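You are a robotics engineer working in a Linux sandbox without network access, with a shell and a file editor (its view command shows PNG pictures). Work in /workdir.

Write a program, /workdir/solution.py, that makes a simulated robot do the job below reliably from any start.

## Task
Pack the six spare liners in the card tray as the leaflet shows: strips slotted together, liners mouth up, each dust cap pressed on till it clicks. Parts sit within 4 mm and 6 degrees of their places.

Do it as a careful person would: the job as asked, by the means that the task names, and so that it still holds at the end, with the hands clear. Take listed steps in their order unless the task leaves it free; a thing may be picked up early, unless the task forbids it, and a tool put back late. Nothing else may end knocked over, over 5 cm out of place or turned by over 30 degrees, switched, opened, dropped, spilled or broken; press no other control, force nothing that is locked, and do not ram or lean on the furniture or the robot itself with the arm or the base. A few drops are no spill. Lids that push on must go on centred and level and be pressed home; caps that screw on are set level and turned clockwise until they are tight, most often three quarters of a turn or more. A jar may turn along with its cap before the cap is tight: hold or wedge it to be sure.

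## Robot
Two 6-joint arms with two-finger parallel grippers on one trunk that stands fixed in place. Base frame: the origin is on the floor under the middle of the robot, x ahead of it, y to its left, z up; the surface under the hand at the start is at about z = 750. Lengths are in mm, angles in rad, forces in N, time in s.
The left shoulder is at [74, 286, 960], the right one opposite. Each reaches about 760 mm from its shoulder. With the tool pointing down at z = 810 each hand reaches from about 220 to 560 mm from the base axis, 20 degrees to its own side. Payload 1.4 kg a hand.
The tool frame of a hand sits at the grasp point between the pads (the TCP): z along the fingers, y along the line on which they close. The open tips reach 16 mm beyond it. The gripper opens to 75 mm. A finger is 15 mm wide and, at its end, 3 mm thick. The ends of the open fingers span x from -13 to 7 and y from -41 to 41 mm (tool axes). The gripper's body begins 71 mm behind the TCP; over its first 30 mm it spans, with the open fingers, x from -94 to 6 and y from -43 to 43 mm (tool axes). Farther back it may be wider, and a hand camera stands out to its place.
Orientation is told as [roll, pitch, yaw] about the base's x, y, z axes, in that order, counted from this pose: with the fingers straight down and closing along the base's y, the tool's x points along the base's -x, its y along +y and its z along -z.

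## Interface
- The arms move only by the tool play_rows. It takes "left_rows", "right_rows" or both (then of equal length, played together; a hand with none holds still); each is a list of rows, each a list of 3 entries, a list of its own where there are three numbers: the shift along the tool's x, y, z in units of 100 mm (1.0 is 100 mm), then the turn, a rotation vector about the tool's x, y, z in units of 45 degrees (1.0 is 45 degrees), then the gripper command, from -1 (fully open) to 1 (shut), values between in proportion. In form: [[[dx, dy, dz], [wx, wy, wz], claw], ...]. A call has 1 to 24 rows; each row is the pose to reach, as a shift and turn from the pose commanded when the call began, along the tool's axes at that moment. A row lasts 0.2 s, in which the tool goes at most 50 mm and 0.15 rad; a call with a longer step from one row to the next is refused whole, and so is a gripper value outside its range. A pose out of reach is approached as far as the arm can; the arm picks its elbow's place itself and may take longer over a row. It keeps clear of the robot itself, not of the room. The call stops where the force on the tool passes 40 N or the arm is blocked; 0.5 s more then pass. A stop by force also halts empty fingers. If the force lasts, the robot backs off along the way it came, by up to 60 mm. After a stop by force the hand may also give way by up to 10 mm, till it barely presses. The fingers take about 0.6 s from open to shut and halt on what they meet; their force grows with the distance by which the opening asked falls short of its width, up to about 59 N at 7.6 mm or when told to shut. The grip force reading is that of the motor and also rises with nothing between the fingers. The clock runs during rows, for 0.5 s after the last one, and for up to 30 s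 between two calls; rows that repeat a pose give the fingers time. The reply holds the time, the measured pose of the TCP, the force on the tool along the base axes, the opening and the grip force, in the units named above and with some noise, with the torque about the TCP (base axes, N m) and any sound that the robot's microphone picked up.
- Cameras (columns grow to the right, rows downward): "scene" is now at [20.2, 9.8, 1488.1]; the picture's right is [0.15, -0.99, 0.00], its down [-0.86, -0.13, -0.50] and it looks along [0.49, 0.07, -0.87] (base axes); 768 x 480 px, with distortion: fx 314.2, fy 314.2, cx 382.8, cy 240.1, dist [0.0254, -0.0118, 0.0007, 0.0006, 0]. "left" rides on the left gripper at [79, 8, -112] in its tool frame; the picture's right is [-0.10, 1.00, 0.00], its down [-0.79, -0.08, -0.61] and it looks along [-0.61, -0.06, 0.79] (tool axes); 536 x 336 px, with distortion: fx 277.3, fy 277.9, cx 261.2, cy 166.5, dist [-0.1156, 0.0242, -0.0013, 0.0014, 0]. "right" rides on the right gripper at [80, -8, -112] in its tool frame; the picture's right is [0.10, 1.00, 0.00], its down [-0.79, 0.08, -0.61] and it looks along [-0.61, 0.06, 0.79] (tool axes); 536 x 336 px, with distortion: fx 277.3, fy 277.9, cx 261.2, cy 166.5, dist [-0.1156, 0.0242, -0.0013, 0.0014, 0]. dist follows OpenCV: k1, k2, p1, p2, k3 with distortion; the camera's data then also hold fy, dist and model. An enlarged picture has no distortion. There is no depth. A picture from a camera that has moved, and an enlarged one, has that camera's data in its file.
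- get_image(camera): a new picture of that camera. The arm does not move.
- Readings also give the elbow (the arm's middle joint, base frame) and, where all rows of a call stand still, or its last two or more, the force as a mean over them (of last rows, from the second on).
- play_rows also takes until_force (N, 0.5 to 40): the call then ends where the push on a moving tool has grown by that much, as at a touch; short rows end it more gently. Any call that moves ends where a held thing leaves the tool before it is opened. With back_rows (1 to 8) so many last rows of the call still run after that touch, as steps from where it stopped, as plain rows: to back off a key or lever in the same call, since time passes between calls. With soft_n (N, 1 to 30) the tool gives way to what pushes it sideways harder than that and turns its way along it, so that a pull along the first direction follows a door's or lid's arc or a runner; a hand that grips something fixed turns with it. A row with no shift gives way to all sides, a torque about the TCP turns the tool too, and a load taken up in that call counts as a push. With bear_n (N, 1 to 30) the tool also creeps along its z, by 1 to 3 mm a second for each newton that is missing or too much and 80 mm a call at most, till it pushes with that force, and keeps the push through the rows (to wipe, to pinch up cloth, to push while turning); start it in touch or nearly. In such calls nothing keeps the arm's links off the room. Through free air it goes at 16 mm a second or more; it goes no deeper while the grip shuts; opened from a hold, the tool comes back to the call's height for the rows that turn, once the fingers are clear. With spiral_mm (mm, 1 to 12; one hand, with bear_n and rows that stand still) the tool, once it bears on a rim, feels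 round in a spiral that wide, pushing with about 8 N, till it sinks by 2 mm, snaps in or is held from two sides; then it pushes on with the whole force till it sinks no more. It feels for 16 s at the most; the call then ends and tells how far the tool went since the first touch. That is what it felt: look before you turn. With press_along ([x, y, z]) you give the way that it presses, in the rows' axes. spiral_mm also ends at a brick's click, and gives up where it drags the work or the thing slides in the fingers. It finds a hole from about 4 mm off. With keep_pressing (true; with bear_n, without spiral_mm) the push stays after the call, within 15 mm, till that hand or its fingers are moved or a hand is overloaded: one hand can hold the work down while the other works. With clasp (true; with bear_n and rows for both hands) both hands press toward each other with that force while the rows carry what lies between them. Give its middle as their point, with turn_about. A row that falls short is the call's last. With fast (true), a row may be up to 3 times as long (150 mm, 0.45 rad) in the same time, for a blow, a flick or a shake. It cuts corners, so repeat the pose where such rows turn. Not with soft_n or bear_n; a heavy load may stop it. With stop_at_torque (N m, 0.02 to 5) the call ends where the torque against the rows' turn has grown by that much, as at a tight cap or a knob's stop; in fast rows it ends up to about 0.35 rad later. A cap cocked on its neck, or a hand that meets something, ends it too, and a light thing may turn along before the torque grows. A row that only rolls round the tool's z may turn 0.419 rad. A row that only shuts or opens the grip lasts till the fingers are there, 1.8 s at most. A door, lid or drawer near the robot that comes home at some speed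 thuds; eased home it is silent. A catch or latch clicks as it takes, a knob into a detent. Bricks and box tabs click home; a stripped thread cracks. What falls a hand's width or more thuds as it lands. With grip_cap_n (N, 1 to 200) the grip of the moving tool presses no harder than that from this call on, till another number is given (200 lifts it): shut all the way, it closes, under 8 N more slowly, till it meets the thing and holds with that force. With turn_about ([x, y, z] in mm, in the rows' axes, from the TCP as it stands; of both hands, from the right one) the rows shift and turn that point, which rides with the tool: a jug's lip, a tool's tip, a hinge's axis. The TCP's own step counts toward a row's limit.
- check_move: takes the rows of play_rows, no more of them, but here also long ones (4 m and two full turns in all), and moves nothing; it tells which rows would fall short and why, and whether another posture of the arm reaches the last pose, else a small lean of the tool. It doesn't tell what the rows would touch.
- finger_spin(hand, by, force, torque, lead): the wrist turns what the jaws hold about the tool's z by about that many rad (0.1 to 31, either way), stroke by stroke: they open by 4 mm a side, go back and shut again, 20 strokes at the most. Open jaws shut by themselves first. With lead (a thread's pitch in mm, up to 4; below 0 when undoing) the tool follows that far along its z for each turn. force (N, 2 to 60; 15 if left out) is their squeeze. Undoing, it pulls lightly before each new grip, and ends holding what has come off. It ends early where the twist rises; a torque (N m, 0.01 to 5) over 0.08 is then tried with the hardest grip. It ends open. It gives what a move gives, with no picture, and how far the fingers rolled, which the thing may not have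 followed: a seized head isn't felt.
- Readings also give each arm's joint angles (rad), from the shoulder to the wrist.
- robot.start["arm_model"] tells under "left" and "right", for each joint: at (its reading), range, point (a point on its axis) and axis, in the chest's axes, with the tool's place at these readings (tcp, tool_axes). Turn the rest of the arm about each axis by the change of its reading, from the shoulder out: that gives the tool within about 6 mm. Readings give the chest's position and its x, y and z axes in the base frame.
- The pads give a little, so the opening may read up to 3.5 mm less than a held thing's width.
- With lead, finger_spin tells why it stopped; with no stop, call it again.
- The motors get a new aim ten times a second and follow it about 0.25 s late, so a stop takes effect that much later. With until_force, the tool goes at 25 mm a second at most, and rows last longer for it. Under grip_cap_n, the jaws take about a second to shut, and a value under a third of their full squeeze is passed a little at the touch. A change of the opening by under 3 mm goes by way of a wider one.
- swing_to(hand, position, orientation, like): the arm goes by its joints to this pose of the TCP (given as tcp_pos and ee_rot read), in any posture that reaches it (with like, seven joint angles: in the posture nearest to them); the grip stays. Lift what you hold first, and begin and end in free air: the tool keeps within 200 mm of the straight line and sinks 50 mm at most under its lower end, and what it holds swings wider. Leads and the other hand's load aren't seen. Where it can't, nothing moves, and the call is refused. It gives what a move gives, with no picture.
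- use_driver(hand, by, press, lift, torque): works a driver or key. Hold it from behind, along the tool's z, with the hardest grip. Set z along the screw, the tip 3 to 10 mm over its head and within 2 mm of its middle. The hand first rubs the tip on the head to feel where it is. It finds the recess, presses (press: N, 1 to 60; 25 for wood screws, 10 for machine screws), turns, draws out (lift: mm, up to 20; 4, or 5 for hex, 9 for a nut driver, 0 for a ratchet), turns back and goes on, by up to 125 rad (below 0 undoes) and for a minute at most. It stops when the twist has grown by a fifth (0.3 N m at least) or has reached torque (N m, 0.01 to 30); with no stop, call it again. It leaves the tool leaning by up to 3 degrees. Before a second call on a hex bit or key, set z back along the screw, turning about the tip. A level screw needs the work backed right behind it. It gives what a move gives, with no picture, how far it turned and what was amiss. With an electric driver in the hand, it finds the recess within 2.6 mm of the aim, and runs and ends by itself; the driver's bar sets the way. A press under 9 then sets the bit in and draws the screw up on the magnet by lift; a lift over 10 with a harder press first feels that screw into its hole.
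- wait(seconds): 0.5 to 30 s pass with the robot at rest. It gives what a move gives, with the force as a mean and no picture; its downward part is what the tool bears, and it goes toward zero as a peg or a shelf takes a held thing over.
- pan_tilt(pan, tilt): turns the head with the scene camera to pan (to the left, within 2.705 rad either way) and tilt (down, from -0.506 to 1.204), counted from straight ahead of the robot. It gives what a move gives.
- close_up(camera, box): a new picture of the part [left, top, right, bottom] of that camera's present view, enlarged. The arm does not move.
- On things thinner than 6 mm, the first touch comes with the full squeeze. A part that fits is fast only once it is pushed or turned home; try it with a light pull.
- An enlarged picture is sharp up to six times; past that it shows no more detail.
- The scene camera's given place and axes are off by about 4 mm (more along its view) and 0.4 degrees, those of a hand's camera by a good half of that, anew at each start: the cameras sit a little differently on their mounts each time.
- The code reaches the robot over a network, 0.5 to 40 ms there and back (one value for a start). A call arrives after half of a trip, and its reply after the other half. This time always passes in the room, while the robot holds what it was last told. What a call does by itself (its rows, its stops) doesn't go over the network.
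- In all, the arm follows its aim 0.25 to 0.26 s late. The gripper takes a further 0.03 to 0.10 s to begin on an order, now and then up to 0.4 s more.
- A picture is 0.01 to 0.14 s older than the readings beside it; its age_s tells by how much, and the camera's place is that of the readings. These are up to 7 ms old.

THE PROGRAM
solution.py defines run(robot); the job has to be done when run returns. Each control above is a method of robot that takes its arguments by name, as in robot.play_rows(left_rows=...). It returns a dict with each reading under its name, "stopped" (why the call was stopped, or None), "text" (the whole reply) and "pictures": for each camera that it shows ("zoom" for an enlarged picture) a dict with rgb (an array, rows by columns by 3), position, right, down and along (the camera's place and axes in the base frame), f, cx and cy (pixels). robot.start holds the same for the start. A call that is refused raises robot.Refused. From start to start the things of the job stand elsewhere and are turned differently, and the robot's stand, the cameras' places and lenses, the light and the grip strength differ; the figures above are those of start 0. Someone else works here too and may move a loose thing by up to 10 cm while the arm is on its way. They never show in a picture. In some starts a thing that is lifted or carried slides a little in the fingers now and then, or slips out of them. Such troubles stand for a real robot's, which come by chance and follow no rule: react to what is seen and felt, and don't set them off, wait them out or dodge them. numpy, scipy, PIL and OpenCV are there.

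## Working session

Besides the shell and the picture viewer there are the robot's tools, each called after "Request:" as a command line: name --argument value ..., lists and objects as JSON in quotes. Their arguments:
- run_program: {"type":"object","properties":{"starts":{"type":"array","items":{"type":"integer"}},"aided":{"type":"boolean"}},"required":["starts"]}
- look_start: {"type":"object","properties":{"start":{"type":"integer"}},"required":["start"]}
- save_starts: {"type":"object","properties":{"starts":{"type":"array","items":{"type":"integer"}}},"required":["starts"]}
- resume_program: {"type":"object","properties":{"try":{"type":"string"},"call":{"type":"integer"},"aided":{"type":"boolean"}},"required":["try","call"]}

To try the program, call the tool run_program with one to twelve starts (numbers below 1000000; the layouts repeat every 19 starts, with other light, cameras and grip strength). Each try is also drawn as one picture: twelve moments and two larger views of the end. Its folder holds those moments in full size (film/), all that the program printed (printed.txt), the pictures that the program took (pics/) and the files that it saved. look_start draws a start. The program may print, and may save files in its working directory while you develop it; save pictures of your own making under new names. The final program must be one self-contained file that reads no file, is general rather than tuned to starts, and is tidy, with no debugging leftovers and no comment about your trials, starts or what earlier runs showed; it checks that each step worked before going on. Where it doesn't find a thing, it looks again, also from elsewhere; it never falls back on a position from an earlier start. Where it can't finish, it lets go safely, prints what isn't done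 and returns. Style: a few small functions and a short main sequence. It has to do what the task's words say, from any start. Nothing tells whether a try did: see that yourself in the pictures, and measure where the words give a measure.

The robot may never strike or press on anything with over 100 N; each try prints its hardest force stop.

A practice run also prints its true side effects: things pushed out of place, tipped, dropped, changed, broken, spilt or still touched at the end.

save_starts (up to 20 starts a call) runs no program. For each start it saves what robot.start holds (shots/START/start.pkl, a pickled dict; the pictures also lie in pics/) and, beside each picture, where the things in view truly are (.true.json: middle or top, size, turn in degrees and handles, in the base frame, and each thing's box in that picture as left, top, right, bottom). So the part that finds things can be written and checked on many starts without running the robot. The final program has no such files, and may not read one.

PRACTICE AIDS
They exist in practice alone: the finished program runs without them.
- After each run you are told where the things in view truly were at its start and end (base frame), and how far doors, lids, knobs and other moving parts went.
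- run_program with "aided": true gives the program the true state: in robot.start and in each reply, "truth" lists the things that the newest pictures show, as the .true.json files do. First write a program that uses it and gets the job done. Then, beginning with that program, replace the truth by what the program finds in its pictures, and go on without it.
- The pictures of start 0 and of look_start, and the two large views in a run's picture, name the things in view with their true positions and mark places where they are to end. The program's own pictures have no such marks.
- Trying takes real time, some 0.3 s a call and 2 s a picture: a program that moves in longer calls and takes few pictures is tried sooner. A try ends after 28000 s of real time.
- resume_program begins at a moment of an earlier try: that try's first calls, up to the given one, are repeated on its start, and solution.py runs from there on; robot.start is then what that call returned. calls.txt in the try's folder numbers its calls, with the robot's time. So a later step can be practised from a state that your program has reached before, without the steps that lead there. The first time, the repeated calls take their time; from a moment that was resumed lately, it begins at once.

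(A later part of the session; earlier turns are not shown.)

```bash
cd /workdir && wc -l src/*.py *.py && cat src/a_geometry.py src/b_things.py
```

```text
   131 src/a_geometry.py
   187 src/b_things.py
   204 src/c_vision.py
   174 src/d_survey.py
   198 src/e_arm.py
   180 src/f_plan.py
   294 src/g_cell.py
    70 src/h_strips.py
     3 build.py
    33 dev.py
    25 exp_strip.py
    74 fit0.py
    72 harness.py
    29 kin.py
     8 layouts.py
    10 mont.py
    39 plan_test.py
  1438 prog.py
    11 solution.py
    21 survey_test.py
     5 t.py
    24 vis.py
  3230 total
"""Packs six glass liners in the card tray: strips first, then the liners, then the dust caps.

Lengths are in mm and angles in rad. A pose is a 4 x 4 matrix in the base frame; most functions
take whole arrays of poses. Every part's frame lies at the middle of its underside, z up.
"""
import collections
import copy
import itertools

import cv2
import numpy as np
from scipy.spatial.transform import Rotation

DEG = np.pi / 180
X, Y, Z = np.eye(3)
BENCH = 750.0


class Trouble(Exception):
    """A step did not work out; the message says what was seen or felt."""


# ---------------------------------------------------------------- poses

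def shift(*offset):
    """The pose shifted by a vector, or by x, y and z."""
    offset = np.asarray(offset[0] if len(offset) == 1 else np.stack(np.broadcast_arrays(*offset), -1), float)
    out = np.tile(np.eye(4), offset.shape[:-1] + (1, 1))
    out[..., :3, 3] = offset
    return out


def turn(axis, angle=1.0):
    """The pose turned by the rotation vector axis * angle."""
    vector = np.asarray(axis, float) * np.asarray(angle, float)[..., None]
    out = shift(vector * 0)
    out[..., :3, :3] = Rotation.from_rotvec(vector.reshape(-1, 3)).as_matrix().reshape(vector.shape + (3,))
    return out


def nudge(step):
    """The pose of six numbers: a shift and a rotation vector."""
    step = np.asarray(step, float)
    return shift(step[..., :3]) @ turn(step[..., 3:])


def as_step(pose):
    vector = Rotation.from_matrix(pose[..., :3, :3].reshape(-1, 3, 3)).as_rotvec()
    return np.concatenate([origin(pose), vector.reshape(origin(pose).shape)], -1)


def between(start, end, share):
    """The poses on the straight way from one pose to another."""
    return start @ nudge(as_step(inverse(start) @ end) * np.asarray(share)[..., None])


def inverse(pose):
    return np.linalg.inv(pose)


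def origin(pose):
    return pose[..., :3, 3]


def carry(pose, points):
    """Points given in the pose's frame, in the frame around it."""
    moved = np.asarray(points, float) @ np.swapaxes(pose[..., :3, :3], -1, -2)
    return moved + (origin(pose) if np.ndim(points) == 1 or pose.ndim == 2 else origin(pose)[..., None, :])


def length(vectors):
    return np.linalg.norm(vectors, axis=-1)


def unit(vectors):
    return vectors / (length(vectors)[..., None] + 1e-12)


def heading(vector):
    return np.arctan2(vector[..., 1], vector[..., 0])


def tilt(pose):
    return np.arccos(np.clip(pose[..., 2, 2], -1, 1))


def levelled(pose, height):
    """The pose standing level at a height, with the same place and heading."""
    return shift(pose[0, 3], pose[1, 3], height) @ turn(Z, heading(pose[:3, 0]))


def grid(*ranges):
    """One flat array for each range, together holding all their combinations."""
    return [a.ravel() for a in np.meshgrid(*ranges, indexing="ij")]


# ---------------------------------------------------------------- kinematics

# Joints are counted from the pose with the upper arm upright and the hand straight ahead, alike for both arms.
JOINT_AXES = np.array([Z, Y, Y, Y, Z, X])
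LINKS = np.array([[0, 0, 0], [20, 0, 0], [0, 0, 264], [245, 0, 60], [74, 0, 0], [0, 0, 0.0]])
WRIST_TO_TOOL = shift(166.3, 0, -44) @ turn(Y, 90 * DEG)
JOINT_LOW = np.array([-2.5, -1.53, -1.2, -1.53, -1.3, -2.05])
JOINT_HIGH = np.array([2.5, 2.05, 1.48, 1.53, 1.3, 2.05])
DOWN = turn(Y, np.pi)


def joint_frames(base, joints):
    """The frames of the six joints, followed by that of the tool."""
    frames = [shift(base)]
    for i in range(6):
        frames.append(frames[-1] @ shift(LINKS[i]) @ turn(JOINT_AXES[i], joints[..., i]))
    return frames[1:] + [frames[-1] @ WRIST_TO_TOOL]


def solve_joints(base, tool):
    """The elbow-up joint angles of tool poses; NaN where the arm is too short."""
    hand = tool @ inverse(WRIST_TO_TOOL)
    pan = heading(origin(hand) - base)
    hand = turn(Z, -pan) @ shift(-base) @ hand
    pitch = np.arctan2(-hand[..., 2, 0], hand[..., 0, 0])
    swing = np.arcsin(np.clip(hand[..., 1, 0], -1, 1))
    roll = np.arctan2(-hand[..., 1, 2], hand[..., 1, 1])
    out = hand[..., 0, 3] - LINKS[1, 0] - LINKS[4, 0] * np.cos(pitch)
    up = hand[..., 2, 3] + LINKS[4, 0] * np.sin(pitch)
    upper, fore = length(LINKS[2:4])
    with np.errstate(invalid="ignore"):
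        bend = np.arccos((out ** 2 + up ** 2 - upper ** 2 - fore ** 2) / (2 * upper * fore))
    shoulder = np.arctan2(out, up) - np.arctan2(fore * np.sin(bend), upper + fore * np.cos(bend))
    elbow = bend - np.arctan2(LINKS[3, 0], LINKS[3, 2])
    return np.stack([pan, shoulder, elbow, pitch - shoulder - elbow, swing, roll], -1)


# ---------------------------------------------------------------- the things and their shapes

LINER_HEIGHT, LINER_RADIUS = 125.0, 28.5
CAP_HEIGHT, CAP_RADIUS, CAP_DEPTH = 15.0, 19.8, 8.5
STRIP_HEIGHT, TRAY_HEIGHT, CARD, CELL = 66.0, 54.0, 3.0, 65.0
PLATE, RING_PITCH = 6.0, 82.0
STRIP_LENGTH = {"long strip": 200.0, "short strip": 135.0}

# Round things as (height, radius) pairs, the others as boxes of (low corner, high corner).
PROFILES = {
    "liner": np.array([(0, 15), (0.6, 18), (2, 21), (3.7, 23.4), (6, 25.5), (9.5, 27.4), (15, 28.5), (78, 28.5),
                       (84, 27.9), (90, 26.5), (98, 23.5), (108, 19), (116, 16), (120, 15.7), (125, 16.5)]),
    "cap": np.array([(0, 20), (15, 19.3)]),
}
BOXES = {
    "tray": [((-104, -71.5, 0), (-96, 71.5, 54)), ((96, -71.5, 0), (104, 71.5, 54)),
             ((-104, -71.5, 0), (104, -63.5, 54)), ((-104, 63.5, 0), (104, 71.5, 54))],
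    "long strip": [((-100, -1.5, 0), (100, 1.5, 66))],
    "short strip": [((-67.5, -1.5, 0), (67.5, 1.5, 66))],
    "holder": [((-62, -79, 0), (62, 79, 6)), ((-45, -53, 0), (45, 53, 24))],
    "rack": [((-128, -85, 0), (128, 85, 6)), ((-116, -75, 0), (116, 75, 32))],
    "leaflet": [((0, -210, 0), (40, 210, 300))],
    "clutter": [((-600, -300, 0), (600, 0, 260))],
    "trunk": [((-200, -130, 0), (110, 130, 900))],
}


class Thing:
    def __init__(self, kind, pose):
        self.kind, self.pose = kind, pose

    def distance(self, points):
        """How far points are from its surface; below zero inside."""
        local = carry(inverse(self.pose), points)
        if self.kind in PROFILES:
            heights, radii = PROFILES[self.kind].T
            sideways = np.hypot(local[..., 0], local[..., 1]) - np.interp(local[..., 2], heights, radii)
            gaps = [np.stack([sideways, np.abs(local[..., 2] - heights[-1] / 2) - heights[-1] / 2], -1)]
        else:
            gaps = [np.maximum(low - local, local - high) for low, high in np.array(BOXES[self.kind])]
        return np.min([length(np.maximum(gap, 0)) + np.minimum(gap.max(-1), 0) for gap in gaps], 0)

    def spheres(self):
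        """Its rough shape as spheres (x, y, z, radius)."""
        if self.kind in STRIP_LENGTH:
            x, z = grid(np.linspace(-0.5, 0.5, 9) * STRIP_LENGTH[self.kind], [2, STRIP_HEIGHT])
            shape = np.c_[x, 0 * x, z, 0 * x + 2]
        elif self.kind == "tray":
            rim = [(x, y) for x, y in zip(*grid(np.linspace(-100, 100, 13), np.linspace(-67.5, 67.5, 9))) if abs(x) > 99 or abs(y) > 67]
            shape = np.array([(x, y, z, 4) for x, y in rim for z in (5, 30, 50)])
        elif self.kind == "liner":
            shape = np.array([(0, 0, 26, 28.5), (0, 0, 53, 28.5), (0, 0, 80, 28.5), (0, 0, 112, 18)])
        else:
            shape = np.array([(x, y, 7.5, 9) for x, y in ((11, 0), (-11, 0), (0, 11), (0, -11))])
        return np.c_[carry(self.pose, shape[:, :3]), shape[:, 3]]

    def hull(self, margin):
        """Points whose convex hull holds it."""
        if self.kind in PROFILES:
            heights, radii = PROFILES[self.kind].T
            heights = heights + np.interp(heights, heights[[0, -1]], (-margin, margin))
            parts = [circle(radius + margin, height, 0, 16)[:, :3] for height, radius in zip(heights, radii)]
        else:
            parts = [np.stack(grid(*zip(low - margin, high + margin)), -1) for low, high in np.array(BOXES[self.kind])]
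        return carry(self.pose, np.vstack(parts))

    def hides(self, eye, points, margin):
        """Which points it covers as seen from the eye, when grown by the margin."""
        eye, points = carry(inverse(self.pose), eye), carry(inverse(self.pose), points)
        rays = eye - points + 1e-9
        if self.kind in PROFILES:
            heights, radii = PROFILES[self.kind].T
            levels = np.linspace(0, heights[-1], 26)[:, None]
            share = (levels - points[:, 2]) / rays[:, 2]
            off_axis = length(points[:, :2] + share[..., None] * rays[:, :2])
            return ((share > 0) & (share < 1) & (off_axis < np.interp(levels, heights, radii) + margin)).any(0)
        corners = np.array(BOXES[self.kind]) + [[-margin], [margin]]
        share = (corners[:, :, None] - points) / rays
        return (np.maximum(share.min(1).max(-1), 0) < np.minimum(share.max(1).min(-1), 1)).any(0)


# An outline is a row for each sample of an edge: its point, its direction, and the way to
# its brighter side (zero where either side may be the brighter).

def straight(start, end, bright=(0, 0, 0), step=4.0, trim=2.5):
    start, end = np.asarray(start, float), np.asarray(end, float)
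    size, along = length(end - start), unit(end - start)
    points = start + np.linspace(trim, size - trim, max(2, int(size / step)))[:, None] * along
    return np.hstack([points, np.tile(np.r_[along, bright], (len(points), 1))])


def circle(radius, height, bright_outside, count=48, centre=(0, 0, 0)):
    out = carry(turn(Z, np.arange(count) * 2 * np.pi / count), X)
    return np.hstack([out * radius + Z * height + centre, np.cross(Z, out), out * bright_outside])


def moved_outline(pose, edges):
    return np.hstack([carry(pose, edges[:, :3]), edges[:, 3:6] @ pose[:3, :3].T, edges[:, 6:] @ pose[:3, :3].T])


def tray_outline(eye):
    edges, top = [], Z * TRAY_HEIGHT
    for out, along, inner, half, grooves in ((X, Y, 96, 63.5, [0]), (Y, X, 63.5, 96, [-CELL / 2, CELL / 2])):
        for side in (out, -out):
            wall, face = side * inner, side * (inner + 8)
            if eye @ side < inner + 8:
                rim = face - side * 0.3 + Z * (TRAY_HEIGHT - 0.3)
                edges.append(straight(rim - along * (half + 6), rim + along * (half + 6), -side))
            else:
                edges.append(straight(face - along * (half + 6) + Z / 2, face + along * (half + 6) + Z / 2, Z))
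            stops = [-half, *grooves, half]
            inside_seen = eye @ side < inner - 10
            for a, b in zip(stops, stops[1:]):
                edges.append(straight(wall + along * a + top, wall + along * b + top, side * inside_seen, trim=4))
            for at, way in itertools.product(grooves if inside_seen else [], (along, -along)):
                foot = wall + along * at + way * 1.9
                edges.append(straight(foot + Z * 6, foot + top, way))
    return np.vstack(edges)


def strip_outline(kind, eye):
    half, top = STRIP_LENGTH[kind] / 2, Z * STRIP_HEIGHT
    near = Y * np.sign(eye[1]) * CARD / 2
    spans = [(-half, -37), (-28, 28), (37, half)] if kind == "long strip" else [(-half, half)]
    edges = [straight(X * a + face + top, X * b + face + top, -face, 3.0, 4) for a, b in spans for face in (near, -near)]
    for end in (X * half, -X * half):
        for face in (near, -near) if eye @ unit(end) > half else (near,):
            edges.append(straight(end + face, end + face + top, step=3.0, trim=4))
    if abs(eye[1]) > CARD:
        edges.append(straight(near - X * half, near + X * half, step=3.0, trim=4))
    return np.vstack(edges)


HOLDER_SLOTS = [("short strip", shift(0, -45, PLATE)), ("short strip", shift(0, 0, PLATE)),
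                ("long strip", shift(0, 45, PLATE))]
RINGS = np.array([(x * RING_PITCH, y * RING_PITCH / 2, 0) for x in (-1, 0, 1) for y in (-1, 1)])


def holder_outline(eye):
    """The three strips as they stand in their holder."""
    edges = np.vstack([moved_outline(at, strip_outline(kind, eye - origin(at))) for kind, at in HOLDER_SLOTS])
    return edges[~np.any([Thing(kind, at).hides(eye, edges[:, :3], -0.3) for kind, at in HOLDER_SLOTS], 0)]


def rack_outline(eye):
    return np.vstack([circle(radius, 32, 0, 24, centre) for centre in RINGS for radius in (31, 34)])


def leaflet_outline(eye):
    left, right, up = Y * 210, -Y * 210, 130 * Z
    return np.vstack([straight(left, right, up), straight(left, left + up, -Y), straight(right, right + up, Y)])


def cap_outline(eye):
    """The silhouette: the near half of the foot and the far half of the top."""
    foot, top = circle(CAP_RADIUS, 0, -1, 72), circle(19.3, CAP_HEIGHT - 0.7, -1, 72)
    return np.vstack([foot[foot[:, :2] @ eye[:2] > CAP_RADIUS ** 2], top[top[:, :2] @ unit(eye[:2]) < -3]])


def lip_outline(eye):
    """The outer and the inner silhouette of the rolled lip; the eye may be an array of points."""
    middle = circle(14.75, LINER_HEIGHT - 2.2, 0, 36)
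    out = unit(np.cross(middle[:, 3:6], eye[..., None, :] - middle[:, :3]))
    return np.concatenate([middle + np.concatenate([side * out, 0 * out, 0 * out], -1) for side in (2.2, -2.2)], -2)


def flank_outline(eye):
    """The silhouette of a liner's body; the eye may be an array of points."""
    heights = np.tile(np.r_[1, 2.5, 5, 8, 12:116:5], 2)
    radii, above = (np.interp(heights + rise, *PROFILES["liner"].T) for rise in (0, 0.1))
    slopes = (above - radii) * 10
    aside = np.arccos(np.clip((radii + slopes * (eye[..., 2:] - heights)) / length(eye[..., None, :2]), -1, 1))
    angles = heading(eye)[..., None] + aside * np.repeat([1, -1], len(heights) // 2)
    out = np.stack([np.cos(angles), np.sin(angles), 0 * angles], -1)
    points = out * radii[:, None] + Z * heights[:, None]
    return np.concatenate([points, unit(np.cross(out - Z * slopes[:, None], points - eye[..., None, :])), 0 * out], -1)


def liner_outline(eye):
    return np.concatenate([lip_outline(eye), flank_outline(eye)], -2)


OUTLINES = {"tray": tray_outline, "holder": holder_outline, "rack": rack_outline, "leaflet": leaflet_outline,
            "cap": cap_outline, "liner": liner_outline, "long strip": lambda eye: strip_outline("long strip", eye),
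            "short strip": lambda eye: strip_outline("short strip", eye)}
```

```bash
cd /workdir && cat src/e_arm.py src/f_plan.py
```

```text
# ---------------------------------------------------------------- an arm

OPEN = 75.0
FRICTION = np.array([0.2, 0.7, 0.45, 0.35, 0.35, 0.38]) * DEG     # how far each joint trails its command
STIFFNESS = np.array([80, 80, 80, 10, 10, 10]) * 1e3             # N mm per rad
# What sets the true hand apart from its reading: the base's shift, the joints' offsets,
# their sag under weight and the camera's shift and turn on its mount.
USUAL_ERRORS = np.r_[np.zeros(9), np.full(6, 0.3 * DEG), np.zeros(6)]
ERROR_SIGMAS = np.r_[7, 7, 3, np.full(6, 1.8 * DEG), np.full(6, 0.3 * DEG), np.full(3, 2.0), np.full(3, 0.25 * DEG)]
MODEL_NOISE = spread(0.7, 0.7, 0.7, 0.2, 0.2, 0.2)


def hand_spheres(opening):
    """The fingers, gripper and camera as spheres (x, y, z, radius) in the tool's frame."""
    spheres = [(x, y, -84, 19) for x in (-78, -44, -10) for y in (-28, 0, 28)]
    spheres += [(-44, 0, z, 33) for z in (-112, -140, -166)] + [(10, 0, -126, 22), (45, 0, -126, 22), (84, 0, -124, 24)]
    for z in (14, 6, -3, -14, -26, -40, -56):
        radius = np.interp(z, (-63, -15, 15), (12.5, 3.5, 1.5))
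        back = np.interp(z, (-58, -38, 15), (-94, -55, -6))
        for x in np.linspace(back + radius, 6 - radius, int((6 - back) / (2 * radius + 6)) + 1):
            spheres += [(x, side * (opening / 2 + radius), z, radius) for side in (-1, 1)]
    return np.array(spheres)


def row_count(poses, stride):
    """How many rows lie between the first of these poses and each of them, at a stride in mm."""
    steps = inverse(poses[:-1]) @ poses[1:]
    turned = Rotation.from_matrix(steps[:, :3, :3]).magnitude()
    return np.r_[0, np.cumsum(np.maximum(length(origin(steps)), 330 * turned) / stride + 1e-9)]


class Arm:
    """Moves one arm along joint paths, making up for friction and for the error of its readings."""

    def __init__(self, robot, side):
        self.robot, self.side = robot, side
        outward = 1 if side == "left" else -1
        self.base = np.array([60, 300 * outward, 960.0])
        self.parked = np.array([1.45 * outward, -0.3, 0.15, 1.1, 0, 0])
        self.read(robot.start)
        self.lead = np.zeros(6)          # command minus reading
        self.opening, self.held, self.clicked = OPEN, None, False
        picture = robot.start["pictures"][side]
        self.mount = inverse(joint_frames(self.base, self.joints)[-1]) @ camera_pose(picture)
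        self.mount[:3, 3] = 79.5, 7.8 * outward, -112
        self.lens = View(picture, np.eye(4))
        self.errors, self.error_covariance, self.sightings = USUAL_ERRORS, np.diag(ERROR_SIGMAS ** 2), []

    def read(self, reply):
        value = lambda name: reply[f"{self.side}_{name}"]
        roll, pitch, yaw = value("ee_rot")
        self.joints = solve_joints(self.base, shift(value("tcp_pos")) @ turn(Z, yaw) @ turn(Y, pitch) @ turn(X, roll) @ DOWN)
        self.width, self.force = value("gripper_width"), np.array(value("force"))

    # ---- where the hand truly is

    def joint_errors(self, joints, errors):
        frames = joint_frames(self.base, np.nan_to_num(joints))
        weights = [(2, origin(frames[2])), (3, origin(frames[3])), (6, carry(frames[6], (-30, 0, -110)))]
        levers = [sum(at - origin(frames[i]) for last, at in weights if i < last) for i in range(6)]
        torques = [(np.cross(Z, levers[i]) * (frames[i][..., :3, :3] @ JOINT_AXES[i])).sum(-1) / 100 for i in range(6)]
        return errors[..., 3:9] + errors[..., 9:15] * np.stack(torques, -1)

    def frames(self, joints, errors=None):
        errors = self.errors if errors is None else errors
        return joint_frames(self.base + errors[..., :3], joints + self.joint_errors(joints, errors))

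    def camera(self, joints, errors):
        return self.frames(joints, errors)[-1] @ self.mount @ nudge(errors[..., 15:])

    @property
    def pose(self):
        return self.frames(self.joints)[-1]

    @property
    def load(self):
        """What it holds, where it now is."""
        return Thing(self.held.kind, self.pose @ self.held.pose)

    def joints_for(self, poses, margin=0.0):
        """The readings at which the tool truly has these poses; NaN where it can't."""
        true = solve_joints(self.base + self.errors[:3], poses)
        joints = true - self.joint_errors(true - self.errors[3:9], self.errors)
        inside = ((joints > JOINT_LOW + margin) & (joints < JOINT_HIGH - margin)).all(-1)
        return np.where(inside[..., None], joints, np.nan)

    def camera_slopes(self, joints, frame):
        """How the errors shift and turn a frame that rides with the camera."""
        cameras = self.camera(joints, self.errors + np.vstack([0 * ERROR_SIGMAS, np.diag(ERROR_SIGMAS) * 1e-3]))
        return as_step(inverse(frame) @ cameras[1:] @ inverse(cameras[0]) @ frame).T / (ERROR_SIGMAS * 1e-3)

    def doubt(self, view, frame):
        """The covariance with which a frame may seem displaced in a view of this hand's camera."""
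        slopes = self.camera_slopes(view.joints, frame)
        return slopes @ self.error_covariance @ slopes.T + transfer(MODEL_NOISE, inverse(frame) @ view.pose)

    def learn(self, view, fit, true_pose):
        """Fits the errors anew, with one more sighting of a thing whose pose is known."""
        noise = np.linalg.inv(fit.information + np.eye(6) * 1e-4) + transfer(MODEL_NOISE, inverse(fit.pose) @ view.pose)
        self.sightings.append((view.joints, inverse(view.pose) @ fit.pose, true_pose, np.linalg.inv(noise)))
        for _ in range(4):
            information = np.diag(ERROR_SIGMAS ** -2.0)
            pull = information @ (USUAL_ERRORS - self.errors)
            for joints, seen, true, weight in self.sightings:
                seeming = self.camera(joints, self.errors) @ seen
                slopes, miss = self.camera_slopes(joints, seeming), as_step(inverse(seeming) @ true)
                information, pull = information + slopes.T @ weight @ slopes, pull + slopes.T @ weight @ miss
            self.error_covariance = np.linalg.inv(information)
            self.errors = self.errors + self.error_covariance @ pull

    def look(self, points=None):
        """A view from the hand's camera, enlarged around the points if there are any."""
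        seen = None if points is None else carry(inverse(self.camera(self.joints, self.errors)), points)
        picture = self.robot.close_up(camera=self.side, box=self.lens.box_around(seen))["pictures"]["zoom"]
        view = View(picture, self.camera(self.joints, self.errors))
        view.joints, view.tool = self.joints, self.pose
        for side in (-1, 1):
            corners = [(x, side * (self.width / 2 + y), z) for z, xs, ys in ((18, (-9, 9), (-2, 6)), (-15, (-37, 9), (-2, 11)), (-71, (-90, 9), (-2, 34)))
                       for x in xs for y in ys]
            cv2.fillConvexPoly(view.blind, cv2.convexHull(view.project(carry(view.tool, corners)).astype(np.int32)), 1)
        return view

    # ---- moving

    def play(self, commands, **options):
        """Plays rows that end at these commanded joint angles."""
        poses = joint_frames(self.base, np.vstack([self.joints + self.lead, commands]))[-1]
        steps = as_step(inverse(poses[0]) @ poses[1:])
        rows = [[(step[:3] / 100).tolist(), (step[3:] / (45 * DEG)).tolist(), 1 - 2 * self.opening / OPEN] for step in steps]
        reply = self.robot.play_rows(**{f"{self.side}_rows": rows}, **options)
        self.read(reply)
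        self.lead = np.zeros(6) if reply["stopped"] else commands[-1] - self.joints
        self.clicked |= any(sound in reply["text"].partition("heard:")[2] for sound in ("snap", "click"))
        if reply["stopped"]:
            raise Trouble(f"the {self.side} arm {reply['stopped']}")

    def drive(self, stops, touching):
        """Plays a row for each of these joint angles, with the command as far ahead as friction holds the joint back."""
        leads = [np.clip(self.lead, -FRICTION, FRICTION)]
        for move in np.diff(np.vstack([self.joints, stops]), axis=0):
            leads.append(np.clip(leads[-1] + 1.5 * move, -FRICTION, FRICTION))
        for commands in np.array_split(stops + leads[1:], (len(stops) + 23) // 24):
            self.play(commands)
        if not touching:
            self.lead = np.where(np.abs(leads[-1]) < FRICTION, np.clip(self.lead, -FRICTION, FRICTION), leads[-1])

    def follow(self, path, stride=36.0, touching=False):
        """Goes through joint angles, easing in and out."""
        path = np.vstack([self.joints, path])
        path = np.vstack([np.linspace(a, b, 2 + int(np.abs(b - a).max() / 0.02)) for a, b in zip(path, path[1:])])
        along = row_count(joint_frames(self.base, path)[-1], stride)
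        ramp = np.arange(1, int(along[-1] + min(along[-1], 2)) + 3)
        pace = np.cumsum(np.minimum(np.minimum(ramp, ramp[::-1]), 3))
        self.drive(np.stack([np.interp(pace / pace[-1] * along[-1], along, column) for column in path.T], -1), touching)

    def reach(self, poses):
        joints = self.joints_for(poses)
        if np.isnan(joints).any():
            raise Trouble(f"a pose is out of the {self.side} arm's reach")
        return joints

    def line_to(self, pose, stride=20.0, touching=False):
        self.follow(self.reach(between(self.pose, pose, np.linspace(0.25, 1, 4))), stride, touching)

    def settle(self, pose, tolerance=1.5, tries=5):
        """Corrects what friction left over, in free air."""
        for _ in range(tries):
            miss = as_step(inverse(pose) @ self.pose)
            if length(miss[:3]) < tolerance and length(miss[3:]) < tolerance / 120:
                return
            self.follow([0.3 * self.joints + 0.7 * self.reach(pose)])

    def slopes(self, point):
        """How a point that rides with the tool moves with each joint."""
        frames = joint_frames(self.base, self.joints)
        return np.array([np.cross(frame[:3, :3] @ axis, carry(frames[-1], point) - origin(frame))
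                         for frame, axis in zip(frames, JOINT_AXES)]).T

    def rub(self, point, pivot, stroke, sink):
        """Rubs a point of what it holds to and fro with the light joints, while the shoulder leans on it by sink mm."""
        slopes = self.slopes(point)
        task = np.vstack([slopes, 0.25 * self.slopes(pivot), np.diag([30, 900, 900, 30, 30, 20])])
        move = np.linalg.lstsq(task, np.r_[stroke, np.zeros(9)], rcond=None)[0]
        lead = np.array([0, FRICTION[1] - sink / slopes[2, 1], 0.5 * FRICTION[2], 0, 0, 0])
        rows = np.arange(1, 25)[:, None]
        easing, shares = np.minimum(rows / 3, 1), np.interp(rows, (1, 6, 16, 23, 24), (0, 1, -1, 0.3, 0))
        self.play(self.joints + self.lead + easing * (lead - self.lead) + shares * move)

    def press(self, point, force):
        """Bends the soft joints by just so much that a point riding with the tool presses down with this force."""
        lead = self.slopes(point).T @ (-force * Z) / STIFFNESS
        self.play(self.joints + np.linspace(self.lead, lead + np.clip(lead, -FRICTION, FRICTION), 6)[1:])

    def grip(self, opening, force=200):
        self.opening = float(opening)
        self.play(np.tile(self.joints + self.lead, (4, 1)), grip_cap_n=force)


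# ---------------------------------------------------------------- keeping clear

# The links as spheres: the joint that carries each, its place in that joint's frame, its radius.
LINK_SPHERES = [(1, (0, 0, 170), 42), (2, (0, 0, 0), 50), (2, (65, 0, 60), 40), (2, (125, 0, 60), 38),
                (2, (185, 0, 60), 38), (3, (0, 0, 0), 45), (3, (74, 0, 55), 42)]
FAR = 60.0


def room_around(centres, radii, things):
    """For each set of spheres, its least distance from the things, up to FAR."""
    room = np.full(centres.shape[:-1], FAR)
    for thing in things:
        near = np.ones(room.shape, bool)
        if thing.kind in PROFILES:
            near = np.abs(centres - origin(thing.pose)).max(-1) < PROFILES[thing.kind][-1, 0] + 30 + radii + FAR
        room[near] = np.minimum(room[near], thing.distance(centres[near]) - np.broadcast_to(radii, room.shape)[near])
    return room.min(-1)


def arm_spheres(arm, joints, opening, held=None):
    frames = arm.frames(joints)
    hand = np.vstack([hand_spheres(opening)] + ([held.spheres()] if held else []))
    links = np.stack([carry(frames[joint], at) for joint, at, _ in LINK_SPHERES], -2)
    return np.concatenate([carry(frames[-1], hand[:, :3]), links], -2), np.r_[hand[:, 3], [r for _, _, r in LINK_SPHERES]]


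def clearance(arm, joints, things, opening, held=None):
    """The least room around the arm at each row of joint angles; far below zero where it can't get there."""
    valid = ~np.isnan(joints[..., 0])
    room = np.full(valid.shape, -99.0)
    if valid.any():
        centres, radii = arm_spheres(arm, joints[valid], opening, held)
        above_bench = centres[..., 2] - radii - BENCH
        above_bench[(radii < 10) & (above_bench > 0)] = FAR       # the fingers may come close
        room[valid] = np.minimum(room_around(centres, radii, things), above_bench.min(-1))
    return room


def plan_route(arm, goal, things):
    """Joint angles to pass on the way to the goal: the shortest of many routes that keeps well clear."""
    random = np.random.default_rng(0)
    ends = np.array([arm.joints, goal])
    end_room = clearance(arm, ends, things, arm.width, arm.held)
    end_places = origin(arm.frames(ends)[-1])
    for wanted, scatter in ((45, 0.0), (45, 0.2), (25, 0.3), (10, 0.5)):
        heights = random.uniform(0, 1, (60, 2, 1)) ** 2
        heights[0] = 0
        raised = ends + heights * [0, -0.7, 0, 0.2, 0, 0] + random.normal(0, scatter, (60, 2, 6))
        corners = np.insert(np.tile(ends, (60, 1, 1)), [1, 1], np.clip(raised, JOINT_LOW + 0.03, JOINT_HIGH - 0.03), 1)
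        routes = np.concatenate([np.linspace(corners[:, i], corners[:, i + 1], count, axis=1) for i, count in enumerate((10, 36, 10))], 1)
        places = origin(arm.frames(routes)[-1])
        for i in np.argsort(length(np.diff(places, axis=1)).sum(1)):
            needed = np.minimum(wanted, (end_room - 1 + 0.12 * length(places[i, :, None] - end_places)).min(1))
            high_enough = places[i, :, 2].min() > min(BENCH + 130, end_places[:, 2].min() - 3)
            if high_enough and (clearance(arm, routes[i], things, arm.width, arm.held) >= needed).all():
                return corners[i, 1:]
    raise Trouble(f"no clear route for the {arm.side} arm")


def viewpoints(arm, target, things, count):
    """Postures, as unlike one another as can be, from which the hand's camera faces a point."""
    azimuth, slant, roll, distance = grid(np.arange(-90, 91, 15) * DEG, np.arange(10, 56, 15) * DEG,
                                          np.arange(-75, 76, 25) * DEG, (290, 350))
    cameras = (shift(target) @ turn(Z, heading(target - arm.base) + azimuth) @ turn(Y, np.pi - slant)
               @ shift(0, 0, -distance) @ turn(Z, np.pi / 2 + roll) @ turn(X, 10 * DEG))
    joints = arm.joints_for(cameras @ inverse(arm.mount), 0.12)
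    joints = joints[(clearance(arm, joints, things, OPEN) > 45) & (origin(cameras @ inverse(arm.mount))[:, 2] > BENCH + 150)]
    if not len(joints):
        return []
    chosen = [joints[length(joints - joints.mean(0)).argmin()]]
    while len(chosen) < count:
        unlike = length((joints[:, None] - chosen) * [2, 2, 2, 1.5, 1, 0.5]).min(1)
        chosen.append(joints[unlike.argmax()])
    return chosen


# ---------------------------------------------------------------- choosing grips

# The opening to pick a thing with and to let go with, the width it reads when held, how far
# the hand stands back before and after, how high it lifts and from how high it comes down.
Handling = collections.namedtuple("Handling", "opening release width back lift drop")
HANDLING = {"long strip": Handling(30, 20, 3, 60, 30, 95), "short strip": Handling(30, 20, 3, 60, 30, 95),
            "liner": Handling(75, 63, 55.5, 90, 40, 88), "cap": Handling(66, 50, 38.5, 50, 25, 40),
            "tray": Handling(34, 26, 7, 55, 0, 0)}
SPINS = np.arange(-180, 180, 15) * DEG

# Ways to hold a thing: the tool's pose in its frame on closing and once it hangs free, and the cost of each.
Grips = collections.namedtuple("Grips", "closing holding cost")
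Carry = collections.namedtuple("Carry", "cost arm thing closing holding place", defaults=(None,) * 5)
NO_CARRY = Carry(np.inf)


def strip_grips(strip):
    """The fingers may meet a far strip at a slant; it swings into line with them as it leaves the rails."""
    spots = (0, -CELL, CELL) if strip.kind == "long strip" else (-30, 30)
    along, flip, pitch, slant = grid(spots, (0, np.pi), np.arange(-55, 31, 5) * DEG, np.arange(-24, 25, 4) * DEG)
    hinge = shift(along, 0, STRIP_HEIGHT - 10 + 10 * np.abs(slant))
    tool = shift(0, 0, 3 + 10 * np.abs(slant)) @ turn(Z, flip) @ turn(Y, pitch) @ DOWN
    cost = 12 * np.abs(slant) + 3 * (pitch + 20 * DEG) ** 2 + np.abs(along) / 40
    return Grips(hinge @ turn(X, slant) @ tool, hinge @ tool, cost)


def round_grips(height, spin, pitch, depth, cost):
    """Grips across a round thing, which touch it depth mm beyond the tool's point."""
    tool = shift(0, 0, height) @ turn(Z, spin) @ turn(Y, pitch) @ DOWN @ shift(0, 0, -depth)
    return Grips(tool, tool, cost)


def liner_grips(liner):
    if tilt(liner.pose) < 10 * DEG:
        spin, pitch = grid(SPINS, np.arange(-55, 1, 5) * DEG)
        return round_grips(80, spin, pitch, 6, (pitch + 15 * DEG) ** 2)
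    height, side, roll, pitch = grid((45, 78), (0, np.pi), np.arange(-20, 21, 10) * DEG, np.arange(-145, 146, 10) * DEG)
    return round_grips(height, side + roll, pitch, 4, np.abs(roll) + 0.3 * np.abs(pitch))


def cap_grips(cap):
    spin, pitch = grid(SPINS, np.arange(-50, 6, 5) * DEG)
    return round_grips(9, spin, pitch, 11, 3 * (pitch + 12 * DEG) ** 2)


def tray_grips(tray):
    walls = np.array([shift(x, 67.5, 53) for x in (-CELL, 0, CELL)] + [shift(100, y, 53) @ turn(Z, 90 * DEG) for y in (-32, 32)])
    side, wall, flip, pitch = grid((0, np.pi), range(len(walls)), (0, np.pi), np.arange(-50, 21, 10) * DEG)
    tool = turn(Z, side) @ walls[wall] @ turn(Z, flip) @ turn(Y, pitch) @ DOWN
    return Grips(tool, tool, pitch ** 2)


GRIPS = {"long strip": strip_grips, "short strip": strip_grips, "liner": liner_grips, "cap": cap_grips, "tray": tray_grips}


def strain(joints):
    """A cost that grows toward the joints' limits; infinite beyond them."""
    spare = np.minimum(joints - JOINT_LOW, JOINT_HIGH - joints)
    return np.nan_to_num((8 * np.maximum([0.3, 0.3, 0.55, 0.25, 0.25, 0.25] - spare, 0) ** 2).sum(-1), nan=np.inf)


def crowding(room, wanted):
    return np.where(room > 0.3 * wanted, 4 * np.maximum(1 - room / wanted, 0) ** 2, np.inf)


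def cheapest(carries):
    return min(carries, key=lambda plan: plan.cost, default=NO_CARRY)


def usable_grips(arm, thing, others):
    """The grips with which the arm can pick the thing up, or the one by which it already holds it."""
    if thing is arm.held:
        return Grips(inverse(thing.pose)[None], inverse(thing.pose)[None], np.zeros(1))
    way, grips = HANDLING[thing.kind], GRIPS[thing.kind](thing)
    picks = thing.pose @ grips.closing
    joints = arm.joints_for(np.array([picks, picks @ shift(0, 0, -way.back), shift(0, 0, way.lift) @ picks]), 0.04)
    cost = grips.cost + strain(joints).max(0)
    able = cost < np.inf
    cost[able] += crowding(clearance(arm, joints[:, able], others, way.opening).min(0), 14)
    cost[able] += crowding(clearance(arm, joints[0, able], [thing], way.opening), 4)
    best = np.argsort(cost)[:min(200, (cost < np.inf).sum())]
    return Grips(grips.closing[best], grips.holding[best], cost[best])


def plan_carry(arm, thing, others, places, place_costs=0.0):
    """The cheapest way for an arm to take a thing to one of the places."""
    way, grips = HANDLING[thing.kind], usable_grips(arm, thing, others)
    grip, place = grid(range(len(grips.cost)), range(len(places)))
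    if not len(grip):
        return NO_CARRY
    tools = places[place] @ grips.holding[grip]
    joints = arm.joints_for(np.array([tools, tools @ shift(0, 0, -way.back), shift(0, 0, way.drop) @ tools]), 0.06)
    cost = grips.cost[grip] + (place_costs + np.zeros(len(places)))[place] + strain(joints).max(0)
    order = np.argsort(cost)[:(cost < np.inf).sum()]
    best = NO_CARRY
    for batch in np.array_split(order, len(order) // 150 + 1):
        if not len(batch) or best.cost < cost[batch[0]] + 0.2:
            break
        total = cost[batch] + crowding(clearance(arm, joints[:, batch], others, way.release).min(0), 9)
        i = batch[total.argmin()]
        best = cheapest([best, Carry(total.min(), arm, thing, grips.closing[grip[i]], grips.holding[grip[i]], places[place[i]])])
    return best
```

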